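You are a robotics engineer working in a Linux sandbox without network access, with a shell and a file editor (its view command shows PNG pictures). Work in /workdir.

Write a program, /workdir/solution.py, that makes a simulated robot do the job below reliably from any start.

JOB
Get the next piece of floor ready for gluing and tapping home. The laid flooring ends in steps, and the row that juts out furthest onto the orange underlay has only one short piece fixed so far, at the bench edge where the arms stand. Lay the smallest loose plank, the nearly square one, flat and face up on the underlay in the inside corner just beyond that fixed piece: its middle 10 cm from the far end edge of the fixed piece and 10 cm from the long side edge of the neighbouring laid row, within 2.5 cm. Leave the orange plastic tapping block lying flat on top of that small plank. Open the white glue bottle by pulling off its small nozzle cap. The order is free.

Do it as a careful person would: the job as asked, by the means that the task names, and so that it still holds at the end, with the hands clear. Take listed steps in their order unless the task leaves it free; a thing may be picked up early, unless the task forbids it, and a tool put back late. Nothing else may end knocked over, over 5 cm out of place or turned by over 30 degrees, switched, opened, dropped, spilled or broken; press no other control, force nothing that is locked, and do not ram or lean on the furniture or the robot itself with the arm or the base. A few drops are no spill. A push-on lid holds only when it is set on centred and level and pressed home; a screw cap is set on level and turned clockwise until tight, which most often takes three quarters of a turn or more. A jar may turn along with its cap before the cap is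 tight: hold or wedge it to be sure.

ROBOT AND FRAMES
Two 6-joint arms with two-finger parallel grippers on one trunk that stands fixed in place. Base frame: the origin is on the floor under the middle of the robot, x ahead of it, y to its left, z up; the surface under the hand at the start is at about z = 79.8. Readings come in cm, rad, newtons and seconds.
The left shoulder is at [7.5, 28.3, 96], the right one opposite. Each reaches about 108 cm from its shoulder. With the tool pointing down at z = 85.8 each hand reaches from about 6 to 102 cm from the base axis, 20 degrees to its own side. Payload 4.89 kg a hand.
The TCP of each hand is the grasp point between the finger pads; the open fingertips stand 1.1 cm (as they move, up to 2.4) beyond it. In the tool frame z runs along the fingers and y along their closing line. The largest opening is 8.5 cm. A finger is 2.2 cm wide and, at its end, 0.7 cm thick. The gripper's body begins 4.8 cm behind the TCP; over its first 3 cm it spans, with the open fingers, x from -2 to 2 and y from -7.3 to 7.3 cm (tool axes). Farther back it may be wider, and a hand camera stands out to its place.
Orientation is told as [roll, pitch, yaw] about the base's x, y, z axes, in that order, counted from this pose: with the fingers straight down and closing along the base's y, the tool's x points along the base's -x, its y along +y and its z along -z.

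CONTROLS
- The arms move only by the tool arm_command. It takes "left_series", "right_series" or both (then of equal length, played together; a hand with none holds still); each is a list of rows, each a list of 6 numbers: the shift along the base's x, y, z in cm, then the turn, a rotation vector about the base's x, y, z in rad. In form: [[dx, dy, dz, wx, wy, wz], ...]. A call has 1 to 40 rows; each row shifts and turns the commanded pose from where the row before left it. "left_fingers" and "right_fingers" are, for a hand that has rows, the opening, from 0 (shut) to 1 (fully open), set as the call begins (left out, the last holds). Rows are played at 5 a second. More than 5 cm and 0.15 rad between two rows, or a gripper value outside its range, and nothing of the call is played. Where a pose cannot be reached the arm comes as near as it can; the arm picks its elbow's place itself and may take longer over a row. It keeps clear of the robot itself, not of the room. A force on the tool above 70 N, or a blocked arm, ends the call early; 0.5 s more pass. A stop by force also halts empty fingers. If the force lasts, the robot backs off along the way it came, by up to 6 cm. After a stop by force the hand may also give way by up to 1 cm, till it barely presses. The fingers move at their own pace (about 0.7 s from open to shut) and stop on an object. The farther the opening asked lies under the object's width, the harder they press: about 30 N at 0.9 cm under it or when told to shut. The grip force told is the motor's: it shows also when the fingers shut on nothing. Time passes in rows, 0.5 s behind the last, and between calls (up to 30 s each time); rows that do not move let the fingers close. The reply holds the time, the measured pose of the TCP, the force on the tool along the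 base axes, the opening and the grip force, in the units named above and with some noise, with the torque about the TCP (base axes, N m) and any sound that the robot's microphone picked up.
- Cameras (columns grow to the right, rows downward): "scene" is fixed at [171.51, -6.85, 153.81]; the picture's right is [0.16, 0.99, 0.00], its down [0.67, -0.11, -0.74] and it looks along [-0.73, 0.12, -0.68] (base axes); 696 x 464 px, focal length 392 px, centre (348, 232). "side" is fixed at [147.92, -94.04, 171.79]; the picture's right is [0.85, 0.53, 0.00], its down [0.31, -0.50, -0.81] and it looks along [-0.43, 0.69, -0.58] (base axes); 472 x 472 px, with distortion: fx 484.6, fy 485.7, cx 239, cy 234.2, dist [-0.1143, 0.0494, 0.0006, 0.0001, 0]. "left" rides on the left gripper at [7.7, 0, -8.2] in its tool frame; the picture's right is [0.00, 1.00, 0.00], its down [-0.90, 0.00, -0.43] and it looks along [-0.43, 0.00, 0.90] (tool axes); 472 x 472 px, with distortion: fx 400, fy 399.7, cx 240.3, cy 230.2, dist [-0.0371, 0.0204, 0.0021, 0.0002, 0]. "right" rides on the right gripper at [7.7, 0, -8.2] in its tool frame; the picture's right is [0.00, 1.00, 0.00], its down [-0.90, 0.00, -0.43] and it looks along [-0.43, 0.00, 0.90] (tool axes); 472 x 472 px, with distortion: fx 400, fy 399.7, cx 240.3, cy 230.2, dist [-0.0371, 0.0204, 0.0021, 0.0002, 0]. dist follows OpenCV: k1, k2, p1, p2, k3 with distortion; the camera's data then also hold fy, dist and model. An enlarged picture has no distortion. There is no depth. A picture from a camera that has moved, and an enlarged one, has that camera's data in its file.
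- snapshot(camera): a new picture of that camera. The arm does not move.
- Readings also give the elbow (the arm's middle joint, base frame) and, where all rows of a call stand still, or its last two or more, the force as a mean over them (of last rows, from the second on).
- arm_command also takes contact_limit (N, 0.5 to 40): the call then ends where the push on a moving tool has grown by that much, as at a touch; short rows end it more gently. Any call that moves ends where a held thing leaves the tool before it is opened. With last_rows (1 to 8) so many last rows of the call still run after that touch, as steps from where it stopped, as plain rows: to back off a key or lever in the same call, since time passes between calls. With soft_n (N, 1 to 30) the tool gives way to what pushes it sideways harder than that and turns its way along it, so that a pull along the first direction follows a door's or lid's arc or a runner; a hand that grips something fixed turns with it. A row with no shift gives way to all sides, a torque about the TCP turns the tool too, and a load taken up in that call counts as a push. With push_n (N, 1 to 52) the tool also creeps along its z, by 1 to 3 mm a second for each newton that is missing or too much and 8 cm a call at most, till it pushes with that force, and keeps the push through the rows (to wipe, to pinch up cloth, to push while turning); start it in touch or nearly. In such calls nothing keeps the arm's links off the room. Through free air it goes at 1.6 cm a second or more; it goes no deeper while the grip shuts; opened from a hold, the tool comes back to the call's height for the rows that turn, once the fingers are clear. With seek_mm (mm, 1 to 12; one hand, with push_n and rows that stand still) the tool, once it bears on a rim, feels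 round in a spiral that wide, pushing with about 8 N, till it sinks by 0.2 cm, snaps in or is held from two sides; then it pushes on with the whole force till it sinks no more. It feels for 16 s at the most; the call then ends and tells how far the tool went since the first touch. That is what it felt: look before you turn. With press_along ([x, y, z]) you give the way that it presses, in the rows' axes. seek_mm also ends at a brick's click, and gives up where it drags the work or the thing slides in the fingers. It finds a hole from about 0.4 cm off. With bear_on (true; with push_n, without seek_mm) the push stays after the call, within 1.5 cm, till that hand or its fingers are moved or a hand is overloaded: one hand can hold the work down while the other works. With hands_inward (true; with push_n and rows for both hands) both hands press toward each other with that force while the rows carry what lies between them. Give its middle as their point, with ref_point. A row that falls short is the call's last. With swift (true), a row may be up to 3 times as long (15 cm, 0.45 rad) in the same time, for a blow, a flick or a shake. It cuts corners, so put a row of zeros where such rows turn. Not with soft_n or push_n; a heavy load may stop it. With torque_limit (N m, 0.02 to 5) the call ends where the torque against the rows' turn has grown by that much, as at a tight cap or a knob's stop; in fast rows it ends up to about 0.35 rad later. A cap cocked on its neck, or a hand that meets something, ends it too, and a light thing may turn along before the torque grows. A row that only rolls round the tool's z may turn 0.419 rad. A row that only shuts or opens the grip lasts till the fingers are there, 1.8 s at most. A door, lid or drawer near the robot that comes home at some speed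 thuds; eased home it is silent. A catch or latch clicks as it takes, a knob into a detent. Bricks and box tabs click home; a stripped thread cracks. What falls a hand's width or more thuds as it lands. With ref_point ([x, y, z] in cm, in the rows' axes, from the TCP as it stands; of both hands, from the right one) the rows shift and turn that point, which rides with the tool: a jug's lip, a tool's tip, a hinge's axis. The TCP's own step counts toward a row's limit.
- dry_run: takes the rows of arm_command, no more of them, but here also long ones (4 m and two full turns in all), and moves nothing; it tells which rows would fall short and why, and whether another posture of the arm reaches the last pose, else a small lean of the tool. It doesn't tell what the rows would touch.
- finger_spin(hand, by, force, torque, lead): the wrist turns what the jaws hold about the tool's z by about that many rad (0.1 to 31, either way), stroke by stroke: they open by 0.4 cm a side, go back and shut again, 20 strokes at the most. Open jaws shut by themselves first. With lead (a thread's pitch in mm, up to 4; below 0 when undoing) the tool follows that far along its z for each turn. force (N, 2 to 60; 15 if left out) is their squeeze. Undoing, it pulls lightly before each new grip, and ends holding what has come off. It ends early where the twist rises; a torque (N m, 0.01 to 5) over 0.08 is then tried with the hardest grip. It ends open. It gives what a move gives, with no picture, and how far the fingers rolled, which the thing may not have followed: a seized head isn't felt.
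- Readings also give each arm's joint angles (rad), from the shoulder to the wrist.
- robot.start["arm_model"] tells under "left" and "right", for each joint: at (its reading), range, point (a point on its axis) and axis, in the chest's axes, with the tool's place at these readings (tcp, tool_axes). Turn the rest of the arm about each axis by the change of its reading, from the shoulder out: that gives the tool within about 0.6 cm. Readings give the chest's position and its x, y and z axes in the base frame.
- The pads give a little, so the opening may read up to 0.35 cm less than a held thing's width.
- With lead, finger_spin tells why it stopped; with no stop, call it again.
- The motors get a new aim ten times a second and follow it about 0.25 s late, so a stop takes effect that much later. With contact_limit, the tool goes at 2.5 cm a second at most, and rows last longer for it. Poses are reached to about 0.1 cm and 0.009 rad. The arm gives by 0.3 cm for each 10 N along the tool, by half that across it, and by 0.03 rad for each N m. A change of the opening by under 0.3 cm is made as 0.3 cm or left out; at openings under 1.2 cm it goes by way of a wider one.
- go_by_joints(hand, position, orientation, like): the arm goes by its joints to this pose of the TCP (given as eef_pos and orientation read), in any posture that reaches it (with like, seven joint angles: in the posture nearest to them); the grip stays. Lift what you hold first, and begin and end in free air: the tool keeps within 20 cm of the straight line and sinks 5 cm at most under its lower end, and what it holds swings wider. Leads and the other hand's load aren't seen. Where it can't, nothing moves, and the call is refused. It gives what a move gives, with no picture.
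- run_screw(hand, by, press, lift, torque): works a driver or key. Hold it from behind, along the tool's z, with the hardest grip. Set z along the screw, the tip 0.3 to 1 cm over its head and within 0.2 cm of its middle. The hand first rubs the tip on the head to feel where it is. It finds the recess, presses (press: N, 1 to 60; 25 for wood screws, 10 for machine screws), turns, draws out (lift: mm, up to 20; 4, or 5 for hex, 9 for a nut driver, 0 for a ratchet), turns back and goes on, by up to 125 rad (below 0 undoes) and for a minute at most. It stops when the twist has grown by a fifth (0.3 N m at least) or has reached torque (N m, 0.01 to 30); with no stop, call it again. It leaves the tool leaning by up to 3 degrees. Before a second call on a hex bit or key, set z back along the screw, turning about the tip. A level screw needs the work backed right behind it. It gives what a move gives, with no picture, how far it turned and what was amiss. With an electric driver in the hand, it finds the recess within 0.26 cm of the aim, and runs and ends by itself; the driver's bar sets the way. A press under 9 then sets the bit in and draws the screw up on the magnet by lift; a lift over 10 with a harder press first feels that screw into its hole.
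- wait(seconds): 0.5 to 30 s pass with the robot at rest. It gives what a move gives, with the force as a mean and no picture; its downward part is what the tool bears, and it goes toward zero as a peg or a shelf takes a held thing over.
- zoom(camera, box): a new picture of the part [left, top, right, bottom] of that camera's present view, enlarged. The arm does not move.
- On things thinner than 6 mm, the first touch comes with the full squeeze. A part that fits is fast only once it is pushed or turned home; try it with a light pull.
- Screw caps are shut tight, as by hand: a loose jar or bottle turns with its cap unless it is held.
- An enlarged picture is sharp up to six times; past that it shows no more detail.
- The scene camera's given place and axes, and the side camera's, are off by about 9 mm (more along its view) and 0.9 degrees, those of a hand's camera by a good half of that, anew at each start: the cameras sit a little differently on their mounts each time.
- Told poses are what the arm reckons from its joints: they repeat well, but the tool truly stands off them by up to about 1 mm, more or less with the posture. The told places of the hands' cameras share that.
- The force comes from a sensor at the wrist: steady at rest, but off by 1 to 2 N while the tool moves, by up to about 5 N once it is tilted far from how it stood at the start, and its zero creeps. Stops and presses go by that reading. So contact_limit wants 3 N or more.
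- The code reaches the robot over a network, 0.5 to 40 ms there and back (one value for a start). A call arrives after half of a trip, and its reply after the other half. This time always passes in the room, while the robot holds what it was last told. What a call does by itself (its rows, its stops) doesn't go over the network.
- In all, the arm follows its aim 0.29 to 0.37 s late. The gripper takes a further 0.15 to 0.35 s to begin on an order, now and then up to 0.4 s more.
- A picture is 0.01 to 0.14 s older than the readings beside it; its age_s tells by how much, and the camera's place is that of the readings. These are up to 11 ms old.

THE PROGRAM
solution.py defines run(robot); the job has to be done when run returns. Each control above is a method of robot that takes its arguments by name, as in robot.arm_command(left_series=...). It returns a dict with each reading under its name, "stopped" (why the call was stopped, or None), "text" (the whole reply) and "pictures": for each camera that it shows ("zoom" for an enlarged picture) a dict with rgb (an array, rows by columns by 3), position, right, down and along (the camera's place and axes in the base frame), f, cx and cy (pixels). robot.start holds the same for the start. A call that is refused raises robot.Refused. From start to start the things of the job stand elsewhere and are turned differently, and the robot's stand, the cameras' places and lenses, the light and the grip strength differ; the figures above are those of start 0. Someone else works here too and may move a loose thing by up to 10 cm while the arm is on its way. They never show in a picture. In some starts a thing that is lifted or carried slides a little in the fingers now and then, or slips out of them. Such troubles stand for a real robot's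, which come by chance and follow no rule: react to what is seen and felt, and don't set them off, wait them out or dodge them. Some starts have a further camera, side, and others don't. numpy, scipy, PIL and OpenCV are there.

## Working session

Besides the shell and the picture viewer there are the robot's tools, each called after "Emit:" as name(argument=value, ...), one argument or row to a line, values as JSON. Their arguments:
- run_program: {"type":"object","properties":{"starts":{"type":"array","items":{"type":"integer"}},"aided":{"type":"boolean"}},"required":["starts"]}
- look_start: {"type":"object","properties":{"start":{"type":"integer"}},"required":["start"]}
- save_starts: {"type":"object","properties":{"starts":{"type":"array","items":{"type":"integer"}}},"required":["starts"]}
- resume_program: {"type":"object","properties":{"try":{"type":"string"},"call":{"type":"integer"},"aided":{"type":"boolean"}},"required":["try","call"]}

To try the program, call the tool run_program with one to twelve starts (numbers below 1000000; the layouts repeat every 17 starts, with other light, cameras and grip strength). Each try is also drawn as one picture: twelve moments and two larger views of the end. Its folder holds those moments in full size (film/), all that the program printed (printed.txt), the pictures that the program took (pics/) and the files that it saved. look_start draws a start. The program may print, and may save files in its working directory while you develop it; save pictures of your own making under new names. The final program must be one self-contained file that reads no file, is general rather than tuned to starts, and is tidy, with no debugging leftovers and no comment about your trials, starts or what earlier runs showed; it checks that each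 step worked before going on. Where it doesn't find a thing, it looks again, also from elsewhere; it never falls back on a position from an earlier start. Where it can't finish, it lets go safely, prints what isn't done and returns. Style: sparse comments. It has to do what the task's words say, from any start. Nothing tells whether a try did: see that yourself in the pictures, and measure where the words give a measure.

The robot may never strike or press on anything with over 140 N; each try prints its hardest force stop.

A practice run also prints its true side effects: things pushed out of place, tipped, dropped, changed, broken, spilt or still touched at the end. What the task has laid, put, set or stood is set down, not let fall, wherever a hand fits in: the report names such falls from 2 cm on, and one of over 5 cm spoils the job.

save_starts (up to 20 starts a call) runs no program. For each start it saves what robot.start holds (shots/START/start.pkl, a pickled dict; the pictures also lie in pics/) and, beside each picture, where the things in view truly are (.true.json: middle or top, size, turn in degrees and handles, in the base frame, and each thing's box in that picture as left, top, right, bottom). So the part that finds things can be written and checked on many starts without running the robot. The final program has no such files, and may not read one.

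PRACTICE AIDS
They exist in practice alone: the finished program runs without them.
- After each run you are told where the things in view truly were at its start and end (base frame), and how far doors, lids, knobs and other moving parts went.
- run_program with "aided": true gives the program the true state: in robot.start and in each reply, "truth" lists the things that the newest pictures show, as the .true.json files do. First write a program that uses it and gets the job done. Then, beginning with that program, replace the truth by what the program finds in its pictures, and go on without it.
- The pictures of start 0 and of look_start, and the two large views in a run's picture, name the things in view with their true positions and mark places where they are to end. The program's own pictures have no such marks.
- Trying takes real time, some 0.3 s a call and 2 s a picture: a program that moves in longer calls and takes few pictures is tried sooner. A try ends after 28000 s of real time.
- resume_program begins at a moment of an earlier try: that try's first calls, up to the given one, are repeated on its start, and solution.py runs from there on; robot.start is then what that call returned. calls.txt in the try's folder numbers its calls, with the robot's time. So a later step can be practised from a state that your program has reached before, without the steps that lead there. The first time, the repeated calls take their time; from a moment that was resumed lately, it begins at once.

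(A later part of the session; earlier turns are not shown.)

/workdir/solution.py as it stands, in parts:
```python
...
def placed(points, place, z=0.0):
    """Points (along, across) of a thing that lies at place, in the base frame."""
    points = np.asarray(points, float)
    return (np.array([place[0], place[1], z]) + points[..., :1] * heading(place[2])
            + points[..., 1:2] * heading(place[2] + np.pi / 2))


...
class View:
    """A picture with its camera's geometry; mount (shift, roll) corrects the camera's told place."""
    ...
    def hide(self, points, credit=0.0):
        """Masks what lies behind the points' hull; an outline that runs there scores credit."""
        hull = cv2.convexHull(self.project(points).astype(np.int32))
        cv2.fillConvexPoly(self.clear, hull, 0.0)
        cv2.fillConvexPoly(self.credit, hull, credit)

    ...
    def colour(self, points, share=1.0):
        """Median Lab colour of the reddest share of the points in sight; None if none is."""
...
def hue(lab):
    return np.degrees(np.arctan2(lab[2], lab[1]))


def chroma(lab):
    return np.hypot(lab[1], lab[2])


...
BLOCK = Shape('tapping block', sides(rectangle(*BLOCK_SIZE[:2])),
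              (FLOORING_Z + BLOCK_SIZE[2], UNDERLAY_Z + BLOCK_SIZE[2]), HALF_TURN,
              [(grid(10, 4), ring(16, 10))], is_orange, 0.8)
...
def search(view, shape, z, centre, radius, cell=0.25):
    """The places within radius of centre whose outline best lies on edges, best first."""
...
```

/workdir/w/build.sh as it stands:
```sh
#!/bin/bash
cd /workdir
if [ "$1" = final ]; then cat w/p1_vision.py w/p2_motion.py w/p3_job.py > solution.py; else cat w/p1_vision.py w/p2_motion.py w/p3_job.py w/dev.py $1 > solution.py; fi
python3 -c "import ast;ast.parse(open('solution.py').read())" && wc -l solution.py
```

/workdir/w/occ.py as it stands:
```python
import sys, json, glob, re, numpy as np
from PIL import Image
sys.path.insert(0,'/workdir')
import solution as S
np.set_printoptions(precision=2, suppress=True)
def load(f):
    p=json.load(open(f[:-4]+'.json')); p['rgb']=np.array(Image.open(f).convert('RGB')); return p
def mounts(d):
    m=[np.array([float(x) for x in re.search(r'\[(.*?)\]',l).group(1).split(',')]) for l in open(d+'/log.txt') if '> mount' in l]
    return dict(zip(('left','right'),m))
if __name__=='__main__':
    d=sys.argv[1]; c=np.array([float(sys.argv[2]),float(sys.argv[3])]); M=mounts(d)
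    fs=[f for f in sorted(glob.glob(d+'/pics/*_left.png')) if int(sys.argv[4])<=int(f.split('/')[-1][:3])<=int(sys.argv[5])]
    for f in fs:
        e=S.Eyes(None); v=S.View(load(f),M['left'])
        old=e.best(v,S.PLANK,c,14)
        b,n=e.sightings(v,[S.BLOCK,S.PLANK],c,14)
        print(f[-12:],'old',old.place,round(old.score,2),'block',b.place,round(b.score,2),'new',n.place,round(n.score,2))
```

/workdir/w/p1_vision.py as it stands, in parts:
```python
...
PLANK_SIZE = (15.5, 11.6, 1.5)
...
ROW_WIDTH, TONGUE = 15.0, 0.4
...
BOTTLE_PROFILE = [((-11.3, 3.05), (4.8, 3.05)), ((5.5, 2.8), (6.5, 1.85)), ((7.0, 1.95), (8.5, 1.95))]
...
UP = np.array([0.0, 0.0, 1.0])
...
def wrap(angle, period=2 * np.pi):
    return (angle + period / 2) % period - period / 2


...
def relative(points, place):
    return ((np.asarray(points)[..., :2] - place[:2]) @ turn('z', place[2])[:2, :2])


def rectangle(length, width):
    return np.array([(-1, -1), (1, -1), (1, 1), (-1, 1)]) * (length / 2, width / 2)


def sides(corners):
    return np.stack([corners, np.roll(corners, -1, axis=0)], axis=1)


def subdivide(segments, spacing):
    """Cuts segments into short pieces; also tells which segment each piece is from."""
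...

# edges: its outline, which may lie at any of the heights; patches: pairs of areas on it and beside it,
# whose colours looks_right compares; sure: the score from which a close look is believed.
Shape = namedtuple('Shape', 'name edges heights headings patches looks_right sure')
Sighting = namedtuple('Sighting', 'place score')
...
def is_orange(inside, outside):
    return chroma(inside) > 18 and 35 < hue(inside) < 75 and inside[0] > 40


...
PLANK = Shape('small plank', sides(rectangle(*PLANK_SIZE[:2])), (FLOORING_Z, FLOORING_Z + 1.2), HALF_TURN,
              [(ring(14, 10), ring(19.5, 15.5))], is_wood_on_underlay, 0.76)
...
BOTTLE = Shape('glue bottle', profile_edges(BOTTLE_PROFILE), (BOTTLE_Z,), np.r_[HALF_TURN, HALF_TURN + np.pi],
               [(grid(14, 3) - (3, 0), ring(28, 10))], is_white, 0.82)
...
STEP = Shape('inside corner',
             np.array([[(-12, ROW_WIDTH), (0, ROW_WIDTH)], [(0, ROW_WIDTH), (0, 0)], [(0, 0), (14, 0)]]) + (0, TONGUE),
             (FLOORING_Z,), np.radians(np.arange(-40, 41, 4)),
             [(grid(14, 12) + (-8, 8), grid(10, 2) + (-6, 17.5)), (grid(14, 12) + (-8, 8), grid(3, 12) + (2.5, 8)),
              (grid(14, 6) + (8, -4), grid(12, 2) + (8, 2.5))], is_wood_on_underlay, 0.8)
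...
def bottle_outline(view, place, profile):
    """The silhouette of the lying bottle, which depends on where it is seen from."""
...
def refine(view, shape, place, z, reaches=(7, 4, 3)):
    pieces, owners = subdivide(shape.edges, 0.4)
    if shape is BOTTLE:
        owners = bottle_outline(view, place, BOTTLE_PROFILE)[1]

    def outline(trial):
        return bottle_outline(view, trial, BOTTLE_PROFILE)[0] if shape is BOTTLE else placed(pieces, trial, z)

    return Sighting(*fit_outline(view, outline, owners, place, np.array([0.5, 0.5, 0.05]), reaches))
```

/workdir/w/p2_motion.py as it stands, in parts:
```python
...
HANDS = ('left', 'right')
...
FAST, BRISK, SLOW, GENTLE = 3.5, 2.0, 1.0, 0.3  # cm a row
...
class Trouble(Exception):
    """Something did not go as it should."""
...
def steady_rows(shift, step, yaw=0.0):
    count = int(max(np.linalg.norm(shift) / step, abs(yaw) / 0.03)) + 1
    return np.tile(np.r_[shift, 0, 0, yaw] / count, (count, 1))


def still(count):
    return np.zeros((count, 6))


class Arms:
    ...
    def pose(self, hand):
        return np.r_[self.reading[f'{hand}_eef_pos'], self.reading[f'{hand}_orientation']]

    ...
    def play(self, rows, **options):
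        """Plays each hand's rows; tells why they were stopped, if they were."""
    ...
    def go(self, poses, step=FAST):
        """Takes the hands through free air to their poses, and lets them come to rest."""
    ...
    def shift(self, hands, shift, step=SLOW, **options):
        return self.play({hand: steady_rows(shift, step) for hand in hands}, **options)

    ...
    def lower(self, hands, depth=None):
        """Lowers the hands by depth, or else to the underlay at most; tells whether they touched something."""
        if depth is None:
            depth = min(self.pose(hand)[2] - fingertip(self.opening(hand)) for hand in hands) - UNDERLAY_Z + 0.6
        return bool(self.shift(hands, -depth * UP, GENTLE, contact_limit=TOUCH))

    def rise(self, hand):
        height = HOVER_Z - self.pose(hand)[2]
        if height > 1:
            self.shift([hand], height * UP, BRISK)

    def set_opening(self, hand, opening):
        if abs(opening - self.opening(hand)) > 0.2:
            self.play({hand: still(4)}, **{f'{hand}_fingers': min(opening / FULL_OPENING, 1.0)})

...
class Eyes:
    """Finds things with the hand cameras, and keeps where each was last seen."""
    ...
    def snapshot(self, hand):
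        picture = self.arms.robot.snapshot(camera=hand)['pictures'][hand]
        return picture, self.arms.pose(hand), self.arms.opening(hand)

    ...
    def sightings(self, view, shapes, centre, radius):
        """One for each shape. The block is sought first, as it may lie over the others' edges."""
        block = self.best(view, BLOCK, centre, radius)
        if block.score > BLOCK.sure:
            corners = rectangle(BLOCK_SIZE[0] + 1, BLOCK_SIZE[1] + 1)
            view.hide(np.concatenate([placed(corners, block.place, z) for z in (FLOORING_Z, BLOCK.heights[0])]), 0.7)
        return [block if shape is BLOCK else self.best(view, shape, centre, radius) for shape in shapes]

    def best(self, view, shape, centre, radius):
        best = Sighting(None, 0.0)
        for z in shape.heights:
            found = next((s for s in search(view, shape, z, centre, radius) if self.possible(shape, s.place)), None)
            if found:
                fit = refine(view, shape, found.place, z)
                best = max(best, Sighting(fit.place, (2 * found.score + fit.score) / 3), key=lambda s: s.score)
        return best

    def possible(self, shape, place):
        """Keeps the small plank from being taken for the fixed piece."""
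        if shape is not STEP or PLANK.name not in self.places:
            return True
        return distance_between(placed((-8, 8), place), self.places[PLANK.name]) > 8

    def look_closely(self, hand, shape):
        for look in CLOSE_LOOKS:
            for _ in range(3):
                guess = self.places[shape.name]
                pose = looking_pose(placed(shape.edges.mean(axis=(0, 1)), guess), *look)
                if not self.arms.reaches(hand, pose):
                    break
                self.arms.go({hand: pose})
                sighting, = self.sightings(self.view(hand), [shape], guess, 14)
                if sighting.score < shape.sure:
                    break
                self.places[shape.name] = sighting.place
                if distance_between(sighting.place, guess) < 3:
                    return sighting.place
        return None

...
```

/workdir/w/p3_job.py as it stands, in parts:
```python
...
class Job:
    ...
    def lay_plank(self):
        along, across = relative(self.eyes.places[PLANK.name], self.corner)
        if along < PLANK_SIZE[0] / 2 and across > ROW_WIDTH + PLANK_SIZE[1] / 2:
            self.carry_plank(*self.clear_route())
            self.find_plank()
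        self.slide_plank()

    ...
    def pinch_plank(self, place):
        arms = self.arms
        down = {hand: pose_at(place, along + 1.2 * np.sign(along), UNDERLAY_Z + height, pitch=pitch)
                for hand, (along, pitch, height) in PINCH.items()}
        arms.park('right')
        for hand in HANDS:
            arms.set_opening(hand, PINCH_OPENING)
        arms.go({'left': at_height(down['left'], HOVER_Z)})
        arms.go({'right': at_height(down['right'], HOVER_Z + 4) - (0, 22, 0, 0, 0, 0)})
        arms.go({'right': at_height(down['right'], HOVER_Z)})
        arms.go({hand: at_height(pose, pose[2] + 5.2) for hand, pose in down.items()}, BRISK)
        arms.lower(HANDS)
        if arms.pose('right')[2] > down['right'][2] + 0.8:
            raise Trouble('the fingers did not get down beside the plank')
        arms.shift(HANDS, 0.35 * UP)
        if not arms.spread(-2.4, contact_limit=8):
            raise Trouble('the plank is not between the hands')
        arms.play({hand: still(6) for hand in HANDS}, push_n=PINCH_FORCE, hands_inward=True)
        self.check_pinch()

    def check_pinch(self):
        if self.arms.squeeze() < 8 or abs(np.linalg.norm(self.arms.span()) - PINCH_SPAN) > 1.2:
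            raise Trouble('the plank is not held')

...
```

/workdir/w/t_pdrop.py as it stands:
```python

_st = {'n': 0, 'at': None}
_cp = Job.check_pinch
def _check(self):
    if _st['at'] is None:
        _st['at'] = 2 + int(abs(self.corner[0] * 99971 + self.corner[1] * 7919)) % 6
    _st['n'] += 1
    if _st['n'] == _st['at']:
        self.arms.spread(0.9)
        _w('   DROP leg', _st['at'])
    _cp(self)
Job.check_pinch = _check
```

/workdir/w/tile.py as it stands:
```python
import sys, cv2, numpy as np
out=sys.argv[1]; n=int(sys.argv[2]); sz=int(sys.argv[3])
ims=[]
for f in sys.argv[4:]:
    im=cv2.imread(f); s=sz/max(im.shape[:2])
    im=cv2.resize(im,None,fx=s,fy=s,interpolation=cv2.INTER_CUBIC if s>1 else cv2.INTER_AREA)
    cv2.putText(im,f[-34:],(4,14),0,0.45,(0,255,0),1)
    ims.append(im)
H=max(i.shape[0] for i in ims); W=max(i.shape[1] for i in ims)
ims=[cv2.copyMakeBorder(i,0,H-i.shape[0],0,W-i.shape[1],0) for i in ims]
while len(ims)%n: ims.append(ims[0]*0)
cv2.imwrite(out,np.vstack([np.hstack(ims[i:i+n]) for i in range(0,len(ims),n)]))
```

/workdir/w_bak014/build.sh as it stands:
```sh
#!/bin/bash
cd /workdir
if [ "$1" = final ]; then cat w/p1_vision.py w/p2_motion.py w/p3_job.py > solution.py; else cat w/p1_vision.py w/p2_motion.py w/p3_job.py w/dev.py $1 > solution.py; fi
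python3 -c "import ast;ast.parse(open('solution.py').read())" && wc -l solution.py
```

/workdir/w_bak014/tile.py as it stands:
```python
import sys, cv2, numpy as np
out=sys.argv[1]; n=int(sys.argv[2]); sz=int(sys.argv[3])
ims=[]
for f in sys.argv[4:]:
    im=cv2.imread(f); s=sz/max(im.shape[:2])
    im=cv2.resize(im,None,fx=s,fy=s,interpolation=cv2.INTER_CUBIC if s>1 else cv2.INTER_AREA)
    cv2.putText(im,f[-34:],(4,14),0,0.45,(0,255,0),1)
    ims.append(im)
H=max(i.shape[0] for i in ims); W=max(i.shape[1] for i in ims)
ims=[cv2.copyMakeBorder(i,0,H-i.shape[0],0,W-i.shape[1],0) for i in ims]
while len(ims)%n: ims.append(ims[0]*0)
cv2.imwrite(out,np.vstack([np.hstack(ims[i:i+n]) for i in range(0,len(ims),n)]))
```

View /workdir/w/t.png

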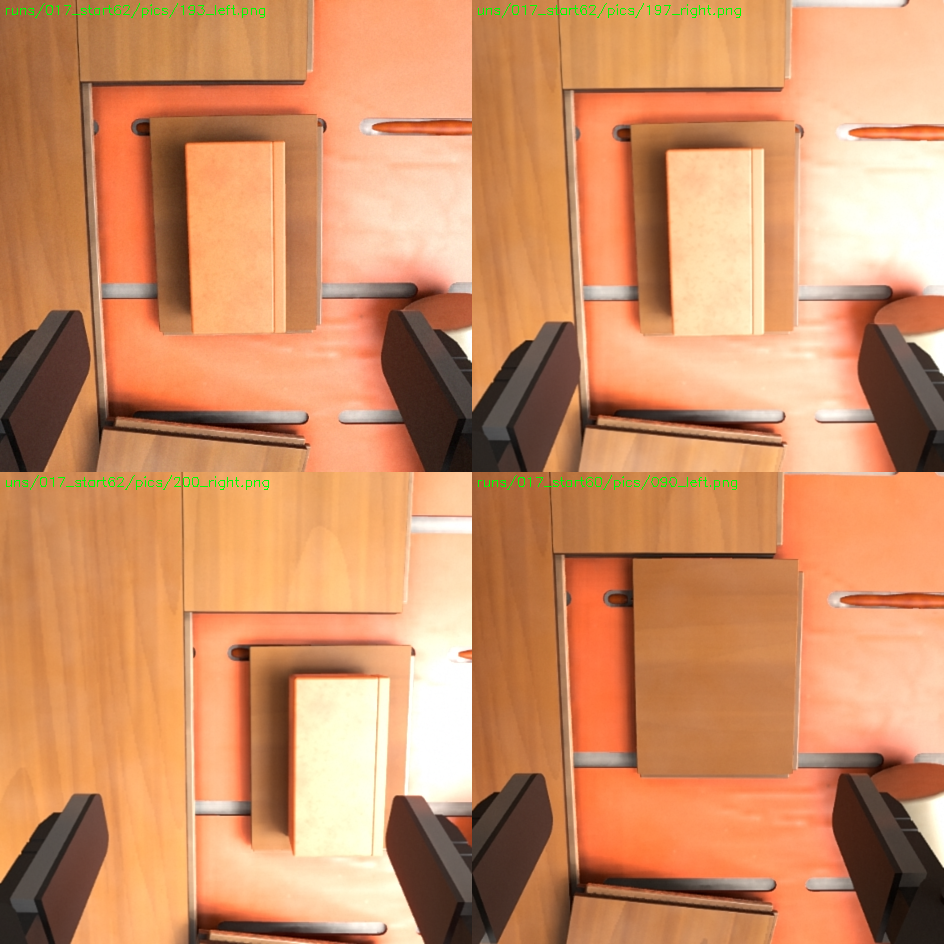

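```bash
cd /workdir; sed -n 64,72p runs/017_start60/calls.txt | cut -c1-120; grep -n "push_n" runs/017_start62/calls.txt | cut -c1-80 | head -6
cat > w/t_drag.py <<'E'

def _run(robot):
    job = Job(robot); arms = job.arms
    arms.rise('left')
    arms.set_opening('left', 8.5)
    robot.snapshot(camera='left')
    c0 = robot.T['short plank'].copy()
    goal = np.array([c0[0] + 2.6, c0[1] - 1.0])
    for push in (14, 22, 30):
        c = robot.T['short plank']
        arms.set_opening('left', 5.9)
        arms.go({'left': np.array([c[0], c[1], 87, 0, 0, 0])})
        arms.lower(['left'])
        d = goal - c[:2] if np.linalg.norm(goal - c[:2]) > 1 else np.array([-1.5, 0])
        arms.play({'left': np.r_[still(5), steady_rows(np.r_[d, 0], GENTLE)]}, push_n=push)
        f = arms.reading['left_ft_force']
        arms.rise('left')
        robot.snapshot(camera='left')
        print(push, 'want', d, 'got', robot.T['short plank'][:2] - c[:2], robot.T['short plank'][2:], f)
E
w/build.sh w/t_drag.py
```

```text
64 118.0 s arm_command
65 122.5 s arm_command
66 125.8 s arm_command
67 127.6 s arm_command
68 129.5 s arm_command
69 129.5 s dry_run
70 131.2 s arm_command
71 131.2 s snapshot
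72 133.6 s arm_command
962 solution.py
```

```bash
cd /workdir/w; cat > data.py <<'E'
from occ import *
import pickle
def dataset():
    out=[]
    for d in sorted(glob.glob('/workdir/runs/01[0-9]_start*')+glob.glob('/workdir/runs/0[2-9]?_start*')):
        try: L=open(d+'/log.txt').read().split('\n'); M=mounts(d)
        except Exception: continue
        if len(M)<2: continue
        pics=[f for f in sorted(glob.glob(d+'/pics/*.png')) if not f.split('/')[-1].startswith('000')]
        T={}; n=0; recs=[]; pend=None
        for l in L:
            if 'TRUTH' in l:
                name=l.split('TRUTH')[1].split('[')[0].strip(); T[name]=np.array([float(x) for x in re.search(r'\[(.*?)\]',l).group(1).split()]); continue
            if pend is not None: recs.append((pend,dict(T))); pend=None
            if ' snapshot ' in l: pend='left' if 'left' in l else 'right'
        if len(recs)!=len(pics) or not T: continue
        seen=set()
        for (h,T),f in zip(recs,pics):
            p=json.load(open(f[:-4]+'.json'))
            key=(h,tuple(np.round(np.array(p['position'])/1.5)),str(T.get('short plank')),str(T.get('tapping block')))
            if key in seen: continue
            seen.add(key); out.append(dict(f=f,hand=h,mount=M[h],T=T))
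    return out
def view(r):
    p=load(r['f']); v=S.View(p,r['mount'])
    A=np.array([p['right'],p['down'],p['along']]).T; B=np.array([[0,1,0],[-.9026,0,-.4305],[-.4305,0,.9026]]).T
    tool=A@B.T; tcp=np.array(p['position'])-tool@S.CAMERA_PLACE
    inner,tip=4.25-.15,1.3
    finger=np.array([(x,inner+y,z) for x in (-1.3,1.3) for y,z in ((0,tip),(1.2,tip),(2.4,tip-1.8),(3.9,-4.8),(0,-4.8))])
    for s in (1,-1): v.hide(tcp+finger*(1,s,1)@tool.T)
    e=np.array(p['position']); a=np.array(p['along']); k=(79.8-e[2])/a[2]
    return v,(e+k*a)[:2],k
def place(t,off): return np.array([t[0],t[1],np.radians(t[3]+off)])
if __name__=='__main__':
    D=dataset(); pickle.dump(D,open('data.pkl','wb')); print(len(D))
    rows=[]
    for r in D:
        t=r['T'].get('tapping block')
        if t is None or t[2]>81.6: continue
        v,c,k=view(r)
        if np.linalg.norm(c-t[:2])>(8 if k<45 else 20): continue
        pl=place(t,90); a=v.colour(S.placed(S.BLOCK.patches[0][0],pl,82.8))
        if a is not None: rows.append((a[0],S.hue(a),S.chroma(a),k,r['f'][14:]))
    print(len(rows))
    for x in sorted(rows,key=lambda x:-x[1])[:14]: print(np.array(x[:4]),x[4])
    print()
    for x in sorted(rows,key=lambda x:x[2])[:5]+sorted(rows,key=lambda x:x[0])[:5]+sorted(rows,key=lambda x:x[1])[:4]: print(np.array(x[:4]),x[4])
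E
cp ../solution.py /tmp/sol_dev.py; python3 data.py; nproc
```

```text
1118
431
[ 98.91 107.27  19.52  27.9 ] 017_start62/pics/200_right.png
[96.49 98.9  20.56 27.94] 017_start62/pics/208_right.png
[89.97 80.52 28.1  27.84] 017_start62/pics/197_right.png
[85.48 74.89 37.01 27.94] 014_start34/pics/112_right.png
[83.54 69.73 38.28 37.87] 014_start34/pics/115_right.png
[79.88 68.14 29.32 27.86] 013_start10/pics/096_right.png
[77.06 66.12 55.77 27.78] 016_start54/pics/202_left.png
[78.78 65.82 48.9  27.83] 013_start2/pics/119_right.png
[78.99 65.4  47.83 49.81] 014_start34/pics/007_right.png
[80.19 64.94 43.91 27.81] 013_start15/pics/197_right.png
[83.76 64.88 31.7  27.97] 014_start41/pics/121_right.png
[83.05 64.81 35.64 27.86] 017_start61/pics/093_right.png
[73.35 63.48 35.87 27.9 ] 010_start10/pics/085_right.png
[66.58 63.47 29.49 27.91] 010_start3/pics/108_right.png

[ 98.91 107.27  19.52  27.9 ] 017_start62/pics/200_right.png
[96.49 98.9  20.56 27.94] 017_start62/pics/208_right.png
[53.61 58.04 22.29 27.88] 015_start47/pics/710_right.png
[81.01 63.34 25.24 27.87] 015_start49/pics/116_right.png
[81.56 62.95 26.68 27.91] 015_start49/pics/096_right.png
[36.98 49.51 45.01 49.79] 016_start47/pics/007_right.png
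[37.04 49.57 45.   49.78] 015_start47/pics/007_right.png
[40.55 49.81 45.22 27.88] 015_start47/pics/071_right.png
[40.89 50.04 45.4  27.92] 016_start47/pics/072_right.png
[41.76 51.8  41.6  27.86] 015_start47/pics/698_right.png
[66.2  47.47 55.34 49.8 ] 017_start57/pics/003_right.png
[60.   47.9  62.12 49.86] 014_start43/pics/003_right.png
[65.84 49.07 65.42 27.83] 014_start43/pics/092_left.png
[41.96 49.07 39.68 49.84] 015_start47/pics/126_right.png
2
```

Emit:
resume_program(
  try="017_start60",
  call=68,
  aided=true,
)

```text
start 60: the program ran to its end; ended at 167 s after 17 calls; force stops 0; side effects: none; picture: runs/018_start60/film.png
truly, at the start (base frame, cm): short plank middle [35.3, 21.2, 79.0], turned 180.0 degrees; next row top [94.8, 4.0, 78.3], turned -90.0 degrees; tapping block middle [34.5, -38.3, 81.3], turned 166.0 degrees; floor glue bottle middle [75.0, 22.8, 81.3], turned -73.0 degrees; full plank middle [70.5, 44.2, 82.0], turned -82.0 degrees; full plank middle [70.1, 43.3, 80.5], turned -83.0 degrees; full plank middle [69.7, 42.4, 79.0], turned -84.0 degrees
truly, at the end (base frame, cm): short plank middle [56.6, 6.2, 79.0], turned 180.0 degrees; next row top [94.8, 4.0, 78.3], turned -90.0 degrees; tapping block middle [34.5, -38.3, 81.3], turned 166.0 degrees; floor glue bottle middle [75.0, 22.8, 81.3], turned -73.0 degrees; nozzle cap middle [85.7, 26.1, 81.3], turned -73.0 degrees; full plank middle [69.7, 42.4, 79.0], turned -84.0 degrees; full plank middle [70.1, 43.3, 80.5], turned -83.0 degrees; claw hammer middle [105.9, 11.2, 79.7], turned 155.0 degrees; full plank middle [70.5, 44.2, 82.0], turned -82.0 degrees; cut plank middle [101.0, -2.2, 80.0], turned -102.0 degrees
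14 want [ 2.6 -1. ] got [0. 0.] [ 79. 180.   0.] [-5.7, 2.6, 13.7]
22 want [ 2.6 -1. ] got [0. 0.] [ 79. 180.   0.] [-1.8, 1.9, 8.1]
30 want [ 2.6 -1. ] got [0. 0.] [ 79. 180.   0.] [-3.7, 1.5, 10.7]
```

Emit:
resume_program(
  try="017_start62",
  call=89,
  aided=true,
)

```text
start 62: the program ran to its end; ended at 200 s after 17 calls; force stops 1, the hardest at 70 N; side effects: none; picture: runs/019_start62/film.png
truly, at the start (base frame, cm): short plank middle [30.3, 21.2, 79.0], turned 180.0 degrees; next row top [89.8, 4.0, 78.3], turned -90.0 degrees; tapping block middle [33.6, -6.5, 81.3], turned 150.0 degrees; floor glue bottle middle [70.0, 22.8, 81.3], turned -73.0 degrees; full plank middle [65.5, 44.2, 82.0], turned -82.0 degrees; full plank middle [65.1, 43.3, 80.5], turned -83.0 degrees; full plank middle [64.7, 42.4, 79.0], turned -84.0 degrees; nozzle cap middle [80.7, 26.1, 81.3], turned -73.0 degrees
truly, at the end (base frame, cm): short plank middle [51.5, 5.4, 79.0], turned -179.0 degrees; next row top [89.8, 4.0, 78.3], turned -90.0 degrees; tapping block middle [33.6, -6.5, 81.3], turned 150.0 degrees; floor glue bottle middle [70.0, 22.8, 81.3], turned -73.0 degrees; nozzle cap middle [80.7, 26.1, 81.3], turned -73.0 degrees; full plank middle [64.7, 42.4, 79.0], turned -84.0 degrees; full plank middle [65.1, 43.3, 80.5], turned -83.0 degrees; full plank middle [65.5, 44.2, 82.0], turned -82.0 degrees; claw hammer middle [100.9, 11.2, 79.7], turned 155.0 degrees
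14 want [ 2.6 -1. ] got [0. 0.] [ 79.8 172.    6. ] [-2.4, 0.9, 14.2]
22 want [ 2.6 -1. ] got [ 0.2 -0.2] [ 79.8 174.    6. ] [-7.7, 3.4, 19.0]
30 want [ 2.4 -0.8] got [0.3 0.1] [  79. -179.    0.] [0.3, 0.6, 5.4]
```

```bash
cd /workdir; python3 - <<'E'
def sub(p, *pairs):
    s=open(p).read()
    for a,b in pairs:
        assert s.count(a)==1,(p,a,s.count(a))
        s=s.replace(a,b)
    open(p,'w').write(s)
sub('w/p1_vision.py',
("""    return chroma(inside) > 18 and 35 < hue(inside) < 75 and inside[0] > 40
""","""    washed_out = inside[0] > 82
    return washed_out or (chroma(inside) > 15 and 35 < hue(inside) < 80 and inside[0] > 22)
"""))
sub('w/p3_job.py',
("""        along, across = relative(self.eyes.places[PLANK.name], self.corner)
        if along < PLANK_SIZE[0] / 2 and across > ROW_WIDTH + PLANK_SIZE[1] / 2:
""","""        if relative(self.plank, self.corner)[0] < PLANK_SIZE[0] / 2 - 0.3:
"""),
("""        if arms.pose('right')[2] > down['right'][2] + 0.8:
            raise Trouble('the fingers did not get down beside the plank')
        arms.shift(HANDS, 0.35 * UP)
""","""        arms.shift(HANDS, 0.35 * UP)
        rests_on_fixed_piece = relative(place, self.corner)[1] < ROW_WIDTH + PLANK_SIZE[1] / 2
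        if rests_on_fixed_piece:
            for hand in HANDS:
                arms.lower([hand])
                arms.shift([hand], 0.35 * UP)
        elif arms.pose('right')[2] > down['right'][2] + 1.15:
            raise Trouble('the fingers did not get down beside the plank')
"""))
E
w/build.sh final; cd w; cat > pcol.py <<'E'
from data import *
D=pickle.load(open('data.pkl','rb'))
strips=[S.subdivide([s],0.7)[0] for s in S.sides(S.rectangle(14,10))]
rows=[]; brow=[]
for r in D:
    v,c,k=view(r); lim=(8 if k<45 else 22)
    t=r['T'].get('floor glue bottle')
    if t is not None and np.linalg.norm(c-t[:2])<lim:
        a,b=[v.colour(S.placed(p,place(t,90),81.35),s) for p,s in zip(S.BOTTLE.patches[0],(1,.5))]
        if a is not None and b is not None: brow.append((a[0],S.chroma(a),a[1]-b[1],k,r['f'][14:]))
    t=r['T'].get('short plank')
    if t is None or np.linalg.norm(c-t[:2])>lim: continue
    bl=r['T'].get('tapping block')
    if bl is not None: v.hide(np.concatenate([S.placed(S.rectangle(13,7),place(bl,90),z) for z in (79.8,82.8)]))
    pl=place(t,0); z=t[2]+.8
    o=v.colour(S.placed(S.PLANK.patches[0][1],pl,z),.5); w=v.colour(S.placed(S.PLANK.patches[0][0],pl,z))
    if o is None or w is None: continue
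    cs=[x for x in (v.colour(S.placed(s,pl,z)) for s in strips) if x is not None]
    rows.append((S.chroma(w),S.hue(w)-S.hue(o),o[1]-w[1],min(S.chroma(x) for x in cs),min(S.hue(x)-S.hue(o) for x in cs),min(o[1]-x[1] for x in cs),k,r['f'][14:]))
print(len(rows))
A=np.array([x[:7] for x in rows])
for name,m in (('close',A[:,6]<45),('far',A[:,6]>=45)):
    print(name,m.sum()); print(np.quantile(A[m],[0,.01,.03,.1,.5],axis=0))
for i in (1,2,4,5):
    for x in sorted([x for x in rows if x[6]<45],key=lambda x:x[i])[:3]: print(i,np.array(x[:7]),x[7])
B=np.array([x[:4] for x in brow]); print(np.quantile(B,[0,.01,.5,.99,1],axis=0))
E
python3 pcol.py
```

```text
885 solution.py
494
close 413
[[23.99  0.04  1.18 17.39 -4.6  -0.99 27.72]
 [26.75  5.75  6.76 20.65 -1.45  4.27 27.74]
 [30.08  8.54 13.04 22.4   2.9   8.65 27.76]
 [31.8  10.73 19.61 25.62  7.27 14.59 27.79]
 [37.2  13.49 24.69 33.63 10.96 22.78 27.85]]
far 81
[[23.26  6.95  5.85 22.59 -4.48 -3.91 49.7 ]
 [26.45  7.76  9.73 23.14 -2.26 -1.17 49.71]
 [29.54 10.66 15.6  24.29 -0.62  3.56 49.72]
 [32.74 11.3  20.38 27.39  6.53 14.21 49.73]
 [38.03 13.62 25.86 34.84 12.26 24.7  49.8 ]]
1 [41.62  0.04  1.18 38.88 -0.38  0.88 27.82] 017_start62/pics/049_left.png
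1 [39.44  0.97  1.98 38.76  0.49  0.01 27.9 ] 017_start62/pics/200_right.png
1 [54.12  3.05  1.57 48.39  0.53 -0.99 27.95] 016_start54/pics/115_right.png
2 [41.62  0.04  1.18 38.88 -0.38  0.88 27.82] 017_start62/pics/049_left.png
2 [54.12  3.05  1.57 48.39  0.53 -0.99 27.95] 016_start54/pics/115_right.png
2 [39.44  0.97  1.98 38.76  0.49  0.01 27.9 ] 017_start62/pics/200_right.png
4 [38.74  9.02 21.96 35.95 -4.6   8.94 27.8 ] 010_start1/pics/021_left.png
4 [40.8  13.83 24.6  38.43 -4.37  8.4  27.77] 010_start3/pics/046_left.png
4 [38.67 12.99 25.5  36.97 -3.81 10.44 27.83] 010_start3/pics/021_left.png
5 [54.12  3.05  1.57 48.39  0.53 -0.99 27.95] 016_start54/pics/115_right.png
5 [39.44  0.97  1.98 38.76  0.49  0.01 27.9 ] 017_start62/pics/200_right.png
5 [41.62  0.04  1.18 38.88 -0.38  0.88 27.82] 017_start62/pics/049_left.png
[[ 74.4    0.27 -46.21  27.72]
 [ 76.57   1.1  -45.78  27.76]
 [ 89.8   13.27 -40.95  27.93]
 [ 99.47  20.21 -33.19  49.89]
 [ 99.64  21.18 -29.85  49.91]]
```

```bash
cd /workdir/w; cat > marg.py <<'E'
from data import *
from multiprocessing import Pool
D=pickle.load(open('data.pkl','rb'))
strips=[S.subdivide([s],0.7)[0] for s in S.sides(S.rectangle(14,10))]
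def one(r):
    v,c,k=view(r); t=r['T'].get('short plank')
    if k>45 or r['hand']!='left' or t is None or np.linalg.norm(c-t[:2])>8: return None
    e=S.Eyes(None); pl=place(t,0)
    b,=e.sightings(v,[S.BLOCK],pl,14)
    out=[]
    for z in S.PLANK.heights:
        for s in S.search(v,S.PLANK,z,pl,14)[:3]:
            f=S.refine(v,S.PLANK,s.place,z); sc=(2*s.score+f.score)/3
            if sc<.6: continue
            o=v.colour(S.placed(S.PLANK.patches[0][1],f.place,z),.5); w=v.colour(S.placed(S.PLANK.patches[0][0],f.place,z))
            cs=[x for x in (v.colour(S.placed(q,f.place,z)) for q in strips) if x is not None]
            rel=min((o[1]-x[1])/(o[1]-w[1]) for x in cs) if cs and o is not None and w is not None else 1
            out.append((np.linalg.norm(f.place[:2]-pl[:2]),abs(S.wrap(f.place[2]-pl[2],np.pi)),sc,rel,min(o[1]-x[1] for x in cs),z))
    return r['f'][14:],b.score,np.array(out).reshape(-1,6)
if __name__=='__main__':
    R=[x for x in Pool(2).map(one,D) if x]; pickle.dump(R,open('marg.pkl','wb')); print(len(R))
E
cat > marg2.py <<'E'
import pickle,numpy as np
np.set_printoptions(precision=2,suppress=True)
R=pickle.load(open('marg.pkl','rb'))
rows=[];T=[];F=[]
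for f,b,A in R:
    good=(A[:,0]<1.1)&(A[:,1]<.1)
    t=A[good][A[good,2].argmax()] if good.any() else np.zeros(6); x=A[~good][A[~good,2].argmax()] if (~good).any() else np.zeros(6)
    rows.append((t[2]-x[2],f,b,t,x)); T.append(t); F+=list(A[~good&(A[:,2]>.74)])
for m,f,b,t,x in sorted(rows,key=lambda r:r[0])[:16]: print(round(m,2),f,round(b,2),t,x)
T=np.array(T);F=np.array(F); print(np.quantile(T,[0,.01,.03,.1,.5,.99],axis=0)); print(len(F)); print(np.quantile(F,[0,.1,.5,.9,1],axis=0))
E
time python3 marg.py; python3 marg2.py
```

```text
335
-0.88 010_start3/pics/021_left.png 0.6 [0. 0. 0. 0. 0. 0.] [ 1.6   0.    0.88  0.78 18.43 79.8 ]
-0.82 010_start1/pics/059_left.png 0.62 [0. 0. 0. 0. 0. 0.] [ 1.33  0.01  0.82  0.68 15.72 79.8 ]
-0.8 010_start3/pics/046_left.png 0.59 [0. 0. 0. 0. 0. 0.] [ 1.67  0.04  0.8   0.96 24.84 79.8 ]
-0.8 010_start3/pics/083_left.png 0.62 [0. 0. 0. 0. 0. 0.] [ 1.64  0.    0.8   0.99 21.73 79.8 ]
-0.76 010_start1/pics/021_left.png 0.6 [0. 0. 0. 0. 0. 0.] [ 1.43  0.    0.76  0.96 25.02 79.8 ]
-0.06 015_start48/pics/224_left.png 0.93 [ 0.64  0.    0.85  0.8  15.96 79.8 ] [ 1.48  0.01  0.91  0.69 11.52 81.  ]
-0.06 015_start50/pics/067_left.png 0.65 [ 0.31  0.    0.87  0.99 25.2  79.8 ] [ 1.14  0.01  0.93  0.99 23.16 81.  ]
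-0.05 015_start48/pics/116_left.png 0.96 [ 0.56  0.01  0.86  0.78 14.36 79.8 ] [ 1.18  0.    0.91  0.7  11.15 81.  ]
-0.04 015_start48/pics/260_left.png 0.92 [ 0.84  0.    0.86  0.76 13.23 79.8 ] [ 1.27  0.    0.9   0.69 11.   81.  ]
-0.04 015_start50/pics/311_left.png 1.0 [ 0.68  0.04  0.85  0.82 22.   79.8 ] [ 1.1   0.    0.89  0.77 21.34 81.  ]
-0.03 015_start48/pics/140_left.png 0.95 [ 0.84  0.    0.86  0.76 12.95 79.8 ] [ 1.26  0.01  0.89  0.71 11.34 81.  ]
-0.03 015_start50/pics/150_left.png 0.95 [ 0.78  0.04  0.83  0.94 21.91 79.8 ] [ 1.68  0.01  0.85  0.91 21.12 81.  ]
-0.02 015_start46/pics/144_left.png 1.0 [ 0.61  0.    0.83  0.96 23.67 79.8 ] [ 1.59  0.01  0.85  0.98 23.53 81.  ]
-0.02 015_start50/pics/089_left.png 0.98 [ 0.55  0.    0.87  0.95 23.94 79.8 ] [ 1.1   0.01  0.89  0.91 21.38 81.  ]
-0.02 015_start50/pics/096_left.png 1.0 [ 0.83  0.    0.86  0.93 22.05 79.8 ] [ 1.74  0.    0.88  0.92 21.11 81.  ]
-0.02 015_start51/pics/136_left.png 0.99 [ 0.26  0.01  0.83  0.96 21.28 79.8 ] [ 2.52  1.55  0.85  0.93 15.1  79.8 ]
[[ 0.    0.    0.    0.    0.    0.  ]
 [ 0.    0.    0.    0.    0.    0.  ]
 [ 0.06  0.    0.82  0.58  9.55 79.8 ]
 [ 0.13  0.    0.85  0.77 14.75 79.8 ]
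 [ 0.35  0.    0.9   0.96 23.01 79.8 ]
 [ 0.89  0.05  0.96  1.   27.95 81.  ]]
199
[[  1.1    0.     0.74  -9.52 -20.08  79.8 ]
 [  1.41   0.     0.75  -0.33  -4.17  79.8 ]
 [  2.65   1.55   0.8    0.61  11.15  79.8 ]
 [  3.22   1.57   0.85   0.94  21.75  81.  ]
 [  5.05   1.57   0.93   0.99  25.35  81.  ]]
real	0m54.855s
user	1m44.620s
sys	0m3.944s
```

```bash
cd /workdir; grep -E "mount|best small|TRUTH short|corner" runs/010_start3/log.txt | cut -c1-110 | head -20; grep -h "mount" runs/01[3-7]_*/log.txt | sed -E 's/.*float64\(([0-9.]{4}).*/\1/' | sort | uniq -c | tr '\n' ' '; cd w; python3 - <<'E'
import pickle,numpy as np
np.set_printoptions(precision=2,suppress=True)
R=pickle.load(open('marg.pkl','rb'))
rows=[]
for f,b,A in R:
    if f.startswith('010'): continue
    A=A[A[:,1]<.6]
    if not len(A): print('none',f); continue
    rows.append((A[A[:,2].argmax()],f,b))
for a,f,b in sorted(rows,key=lambda r:-r[0][0])[:14]: print(a,f,round(b,2))
print()
for a,f,b in sorted(rows,key=lambda r:r[0][2])[:6]: print(a,f,round(b,2))
E
```

```text
   TRUTH short plank [ 30.3  21.2  79.  180.    0. ]
  > mount (array([-0.82, -0.1 ,  0.98, -0.  ]), np.float64(0.9693877551020408))
  > mount (array([ 0.62, -0.34, -0.04, -0.01]), np.float64(0.9629629629629629))
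  > best small plank [30.21 21.4   0.  ] 0.94
  > best inside corner [43.62 -4.25  0.02] 0.9
  > best inside corner [43.57 -4.7   0.01] 0.97
  > best inside corner [29.48 -5.32 -0.01] 0.72
  > best inside corner [43.35 -5.22 -0.02] 0.98
  > locate left inside corner [43.35 -5.22 -0.02]
  > best small plank [30.27 21.25  0.  ] 0.86
  > best small plank [30.26 21.29  0.  ] 0.86
   TRUTH short plank [  30.5   21.2   81.3 -180.     1. ]
   TRUTH short plank [  36.7   16.3   81.3 -180.     1. ]
   TRUTH short plank [ 42.9  11.5  81.3 180.    1. ]
   TRUTH short plank [ 49.    6.6  81.2 180.    1. ]
   TRUTH short plank [ 55.1   4.5  81.2 179.    1. ]
   TRUTH short plank [ 55.1   4.6  79.1 179.    0. ]
   TRUTH short plank [ 54.1   4.6  79.  179.    0. ]
  > best small plank [53.69  4.59 -0.01] 0.95
      1 0.87       1 0.94       5 0.95      46 0.96      12 0.97      19 0.98 none 017_start62/pics/049_left.png
[ 1.74  0.    0.88  0.92 21.11 81.  ] 015_start50/pics/096_left.png 1.0
[ 1.68  0.01  0.85  0.91 21.12 81.  ] 015_start50/pics/150_left.png 0.95
[ 1.6   0.01  0.86  0.9  19.83 81.  ] 015_start50/pics/126_left.png 0.94
[ 1.59  0.01  0.85  0.98 23.53 81.  ] 015_start46/pics/144_left.png 1.0
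[ 1.48  0.01  0.91  0.69 11.52 81.  ] 015_start48/pics/224_left.png 0.93
[ 1.27  0.    0.9   0.69 11.   81.  ] 015_start48/pics/260_left.png 0.92
[ 1.26  0.01  0.89  0.71 11.34 81.  ] 015_start48/pics/140_left.png 0.95
[ 1.18  0.    0.91  0.7  11.15 81.  ] 015_start48/pics/116_left.png 0.96
[ 1.14  0.01  0.93  0.99 23.16 81.  ] 015_start50/pics/067_left.png 0.65
[ 1.1   0.    0.89  0.77 21.34 81.  ] 015_start50/pics/311_left.png 1.0
[ 1.1   0.01  0.89  0.91 21.38 81.  ] 015_start50/pics/089_left.png 0.98
[ 1.05  0.01  0.87  0.9  21.79 81.  ] 015_start50/pics/120_left.png 0.98
[ 1.04  0.    0.89  0.77 20.25 81.  ] 015_start50/pics/276_left.png 1.0
[ 0.9   0.01  0.84  0.99 24.02 81.  ] 015_start46/pics/141_left.png 1.0

[ 0.44  0.    0.75  0.79 18.39 79.8 ] 016_start55/pics/130_left.png 0.63
[ 0.13  0.    0.8   0.86 21.85 79.8 ] 015_start51/pics/109_left.png 0.69
[ 0.57  0.03  0.81  0.98 19.46 79.8 ] 015_start49/pics/162_left.png 0.98
[ 0.29  0.    0.82  0.75 17.31 81.  ] 014_start36/pics/111_left.png 1.0
[ 0.49  0.01  0.82  0.95 23.9  79.8 ] 016_start49/pics/127_left.png 0.57
[ 0.41  0.02  0.83  0.77 17.3  81.  ] 013_start16/pics/092_left.png 1.0
```

```bash
cd /workdir; python3 w/tile.py w/t.png 3 380 runs/016_start55/pics/130_left.png runs/015_start51/pics/109_left.png runs/016_start49/pics/127_left.png runs/017_start62/pics/049_left.png runs/015_start50/pics/067_left.png runs/015_start50/pics/096_left.png
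```

```text
(no output)
```

View /workdir/w/t.png

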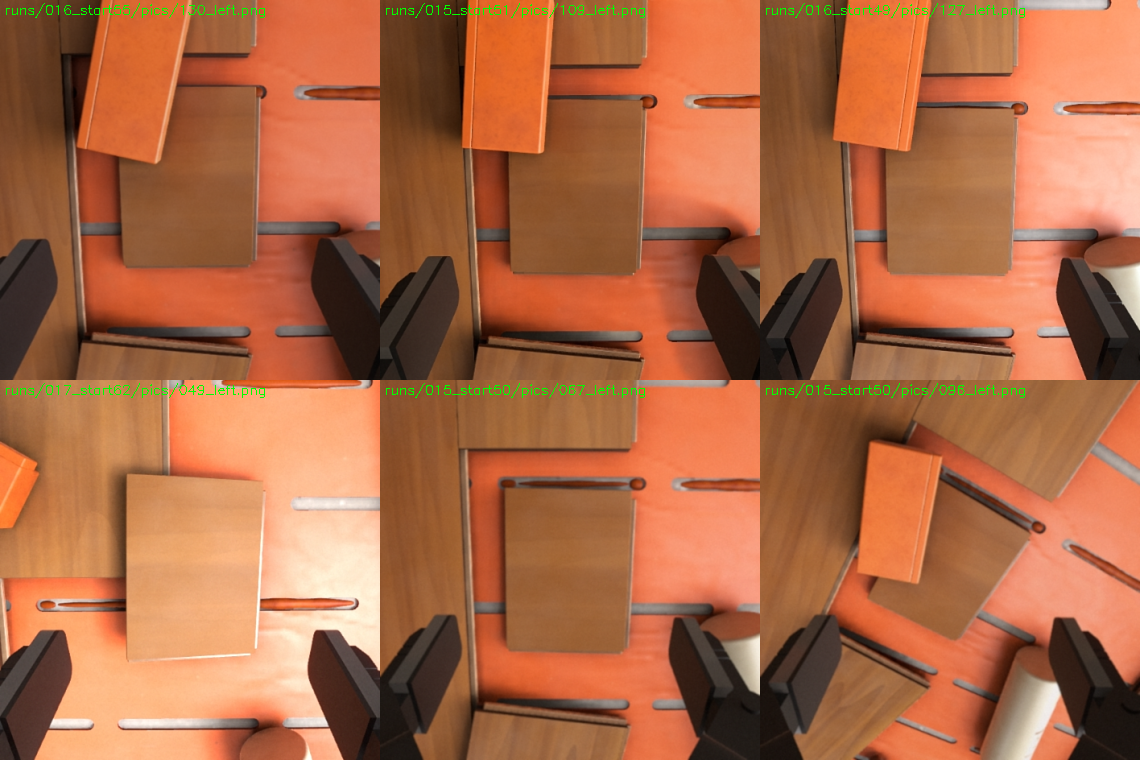

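```bash
cd /workdir; cat > w/sub.py <<'E'
def sub(p, *pairs):
    s=open(p).read()
    for a,b in pairs:
        assert s.count(a)==1,(p,a,s.count(a))
        s=s.replace(a,b)
    open(p,'w').write(s)
E
PYTHONPATH=w python3 - <<'E'
from sub import sub
sub('w/p1_vision.py',
("""    pieces, owners = subdivide(shape.edges, 0.4)
    if shape is BOTTLE:
        owners = bottle_outline(view, place, BOTTLE_PROFILE)[1]

    def outline(trial):
        return bottle_outline(view, trial, BOTTLE_PROFILE)[0] if shape is BOTTLE else placed(pieces, trial, z)
""","""    is_round = shape.name == BOTTLE.name
    pieces, owners = bottle_outline(view, place, BOTTLE_PROFILE) if is_round else subdivide(shape.edges, 0.4)

    def outline(trial):
        return bottle_outline(view, trial, BOTTLE_PROFILE)[0] if is_round else placed(pieces, trial, z)
"""),
("# edges: its outline, which may lie at any of the heights; patches: pairs of areas on it and beside it,\n# whose colours looks_right compares; sure: the score from which a close look is believed.",
 "# edges: its outline, which lies at one of the heights, the likelier first; patches: pairs of areas on it and\n# beside it, whose colours looks_right compares; sure: the score from which a close look is believed."))
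sub('w/p2_motion.py',
("""        for z in shape.heights:
""","""        for z, lead_needed in zip(shape.heights, (0, 0.07)):
"""),
("""                best = max(best, Sighting(fit.place, (2 * found.score + fit.score) / 3), key=lambda s: s.score)
""","""                score = (2 * found.score + fit.score) / 3
                if score > best.score + lead_needed:
                    best = Sighting(fit.place, score)
"""),
("if shape is not STEP or PLANK.name","if shape.name != STEP.name or PLANK.name"),
("block if shape is BLOCK else","block if shape.name == BLOCK.name else"),
("""                sighting, = self.sightings(self.view(hand), [shape], guess, 14)
""","""                headings = shape.headings[abs(wrap(shape.headings - guess[2], np.pi)) < 0.6]
                sighting, = self.sightings(self.view(hand), [shape._replace(headings=headings)], guess, 14)
"""))
E
w/build.sh final; cd w; cat > ev2.py <<'E'
from data import *
from multiprocessing import Pool
D=[r for r in pickle.load(open('data.pkl','rb')) if '/010_' not in r['f']]
def one(r):
    out=[]
    for sh,name,off,per in ((S.PLANK,'short plank',0,np.pi),(S.BLOCK,'tapping block',90,np.pi),(S.BOTTLE,'floor glue bottle',90,2*np.pi)):
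        v,c,k=view(r); t=r['T'].get(name)
        if k>45 or t is None or np.linalg.norm(c-t[:2])>6 or k<22: continue
        if (r['hand']=='right')!=(sh is S.BLOCK): continue
        pl=place(t,off); e=S.Eyes(None)
        s,=e.sightings(v,[sh._replace(headings=sh.headings[abs(S.wrap(sh.headings-pl[2],np.pi))<.6])],pl,14)
        out.append((sh.name,r['f'][14:],s.score,99 if s.place is None else np.linalg.norm(s.place[:2]-pl[:2]),9 if s.place is None else abs(S.wrap(s.place[2]-pl[2],per)),t[4],s.score>sh.sure))
    return out
if __name__=='__main__':
    R=sum(Pool(2).map(one,D),[])
    for n in (S.PLANK.name,S.BLOCK.name,S.BOTTLE.name):
        X=[x for x in R if x[0]==n]; ok=[x for x in X if x[6]]
        print(n,len(X),len(ok),np.quantile([x[3] for x in ok],[.5,.9,.99]))
        for x in sorted(ok,key=lambda x:-x[3])[:5]+[x for x in X if not x[6]][:6]: print('   ',x[1],np.array(x[2:6]))
E
python3 ev2.py
```

```text
887 solution.py
small plank 307 305 [0.35 0.57 0.83]
    015_start48/pics/140_left.png [0.86 0.84 0.   0.  ]
    015_start48/pics/260_left.png [0.86 0.84 0.   0.  ]
    015_start46/pics/157_left.png [0.87 0.83 0.04 0.  ]
    015_start50/pics/096_left.png [0.86 0.83 0.   0.  ]
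    015_start48/pics/218_left.png [0.86 0.81 0.   0.  ]
    016_start55/pics/130_left.png [0.75 0.44 0.   0.  ]
    017_start62/pics/049_left.png [ 0.52  7.17  0.   11.  ]
tapping block 153 152 [0.1  0.21 0.31]
    015_start47/pics/710_right.png [ 0.83  0.48  0.01 22.  ]
    015_start49/pics/116_right.png [ 0.96  0.35  0.01 12.  ]
    016_start54/pics/115_right.png [0.96 0.28 0.   0.  ]
    013_start2/pics/097_right.png [1.   0.27 0.01 0.  ]
    014_start38/pics/096_right.png [0.99 0.26 0.01 0.  ]
    015_start50/pics/261_right.png [ 0.73  0.25  0.03 25.  ]
glue bottle 53 53 [0.12 0.24 0.3 ]
    017_start62/pics/297_left.png [ 1.    0.33  0.   90.  ]
    017_start59/pics/272_left.png [ 1.    0.28  0.   90.  ]
    014_start45/pics/101_left.png [ 1.    0.26  0.   90.  ]
    016_start55/pics/195_left.png [ 0.98  0.25  0.   90.  ]
    017_start61/pics/137_left.png [ 0.98  0.24  0.   90.  ]
```

```bash
cd /workdir; sed -i "s/_st\['at'\] = 2 + \(.*\) % 6/_st['at'] = 4 + \1 % 3/" w/t_pdrop.py; w/build.sh w/t_pdrop.py
```

```text
962 solution.py
```

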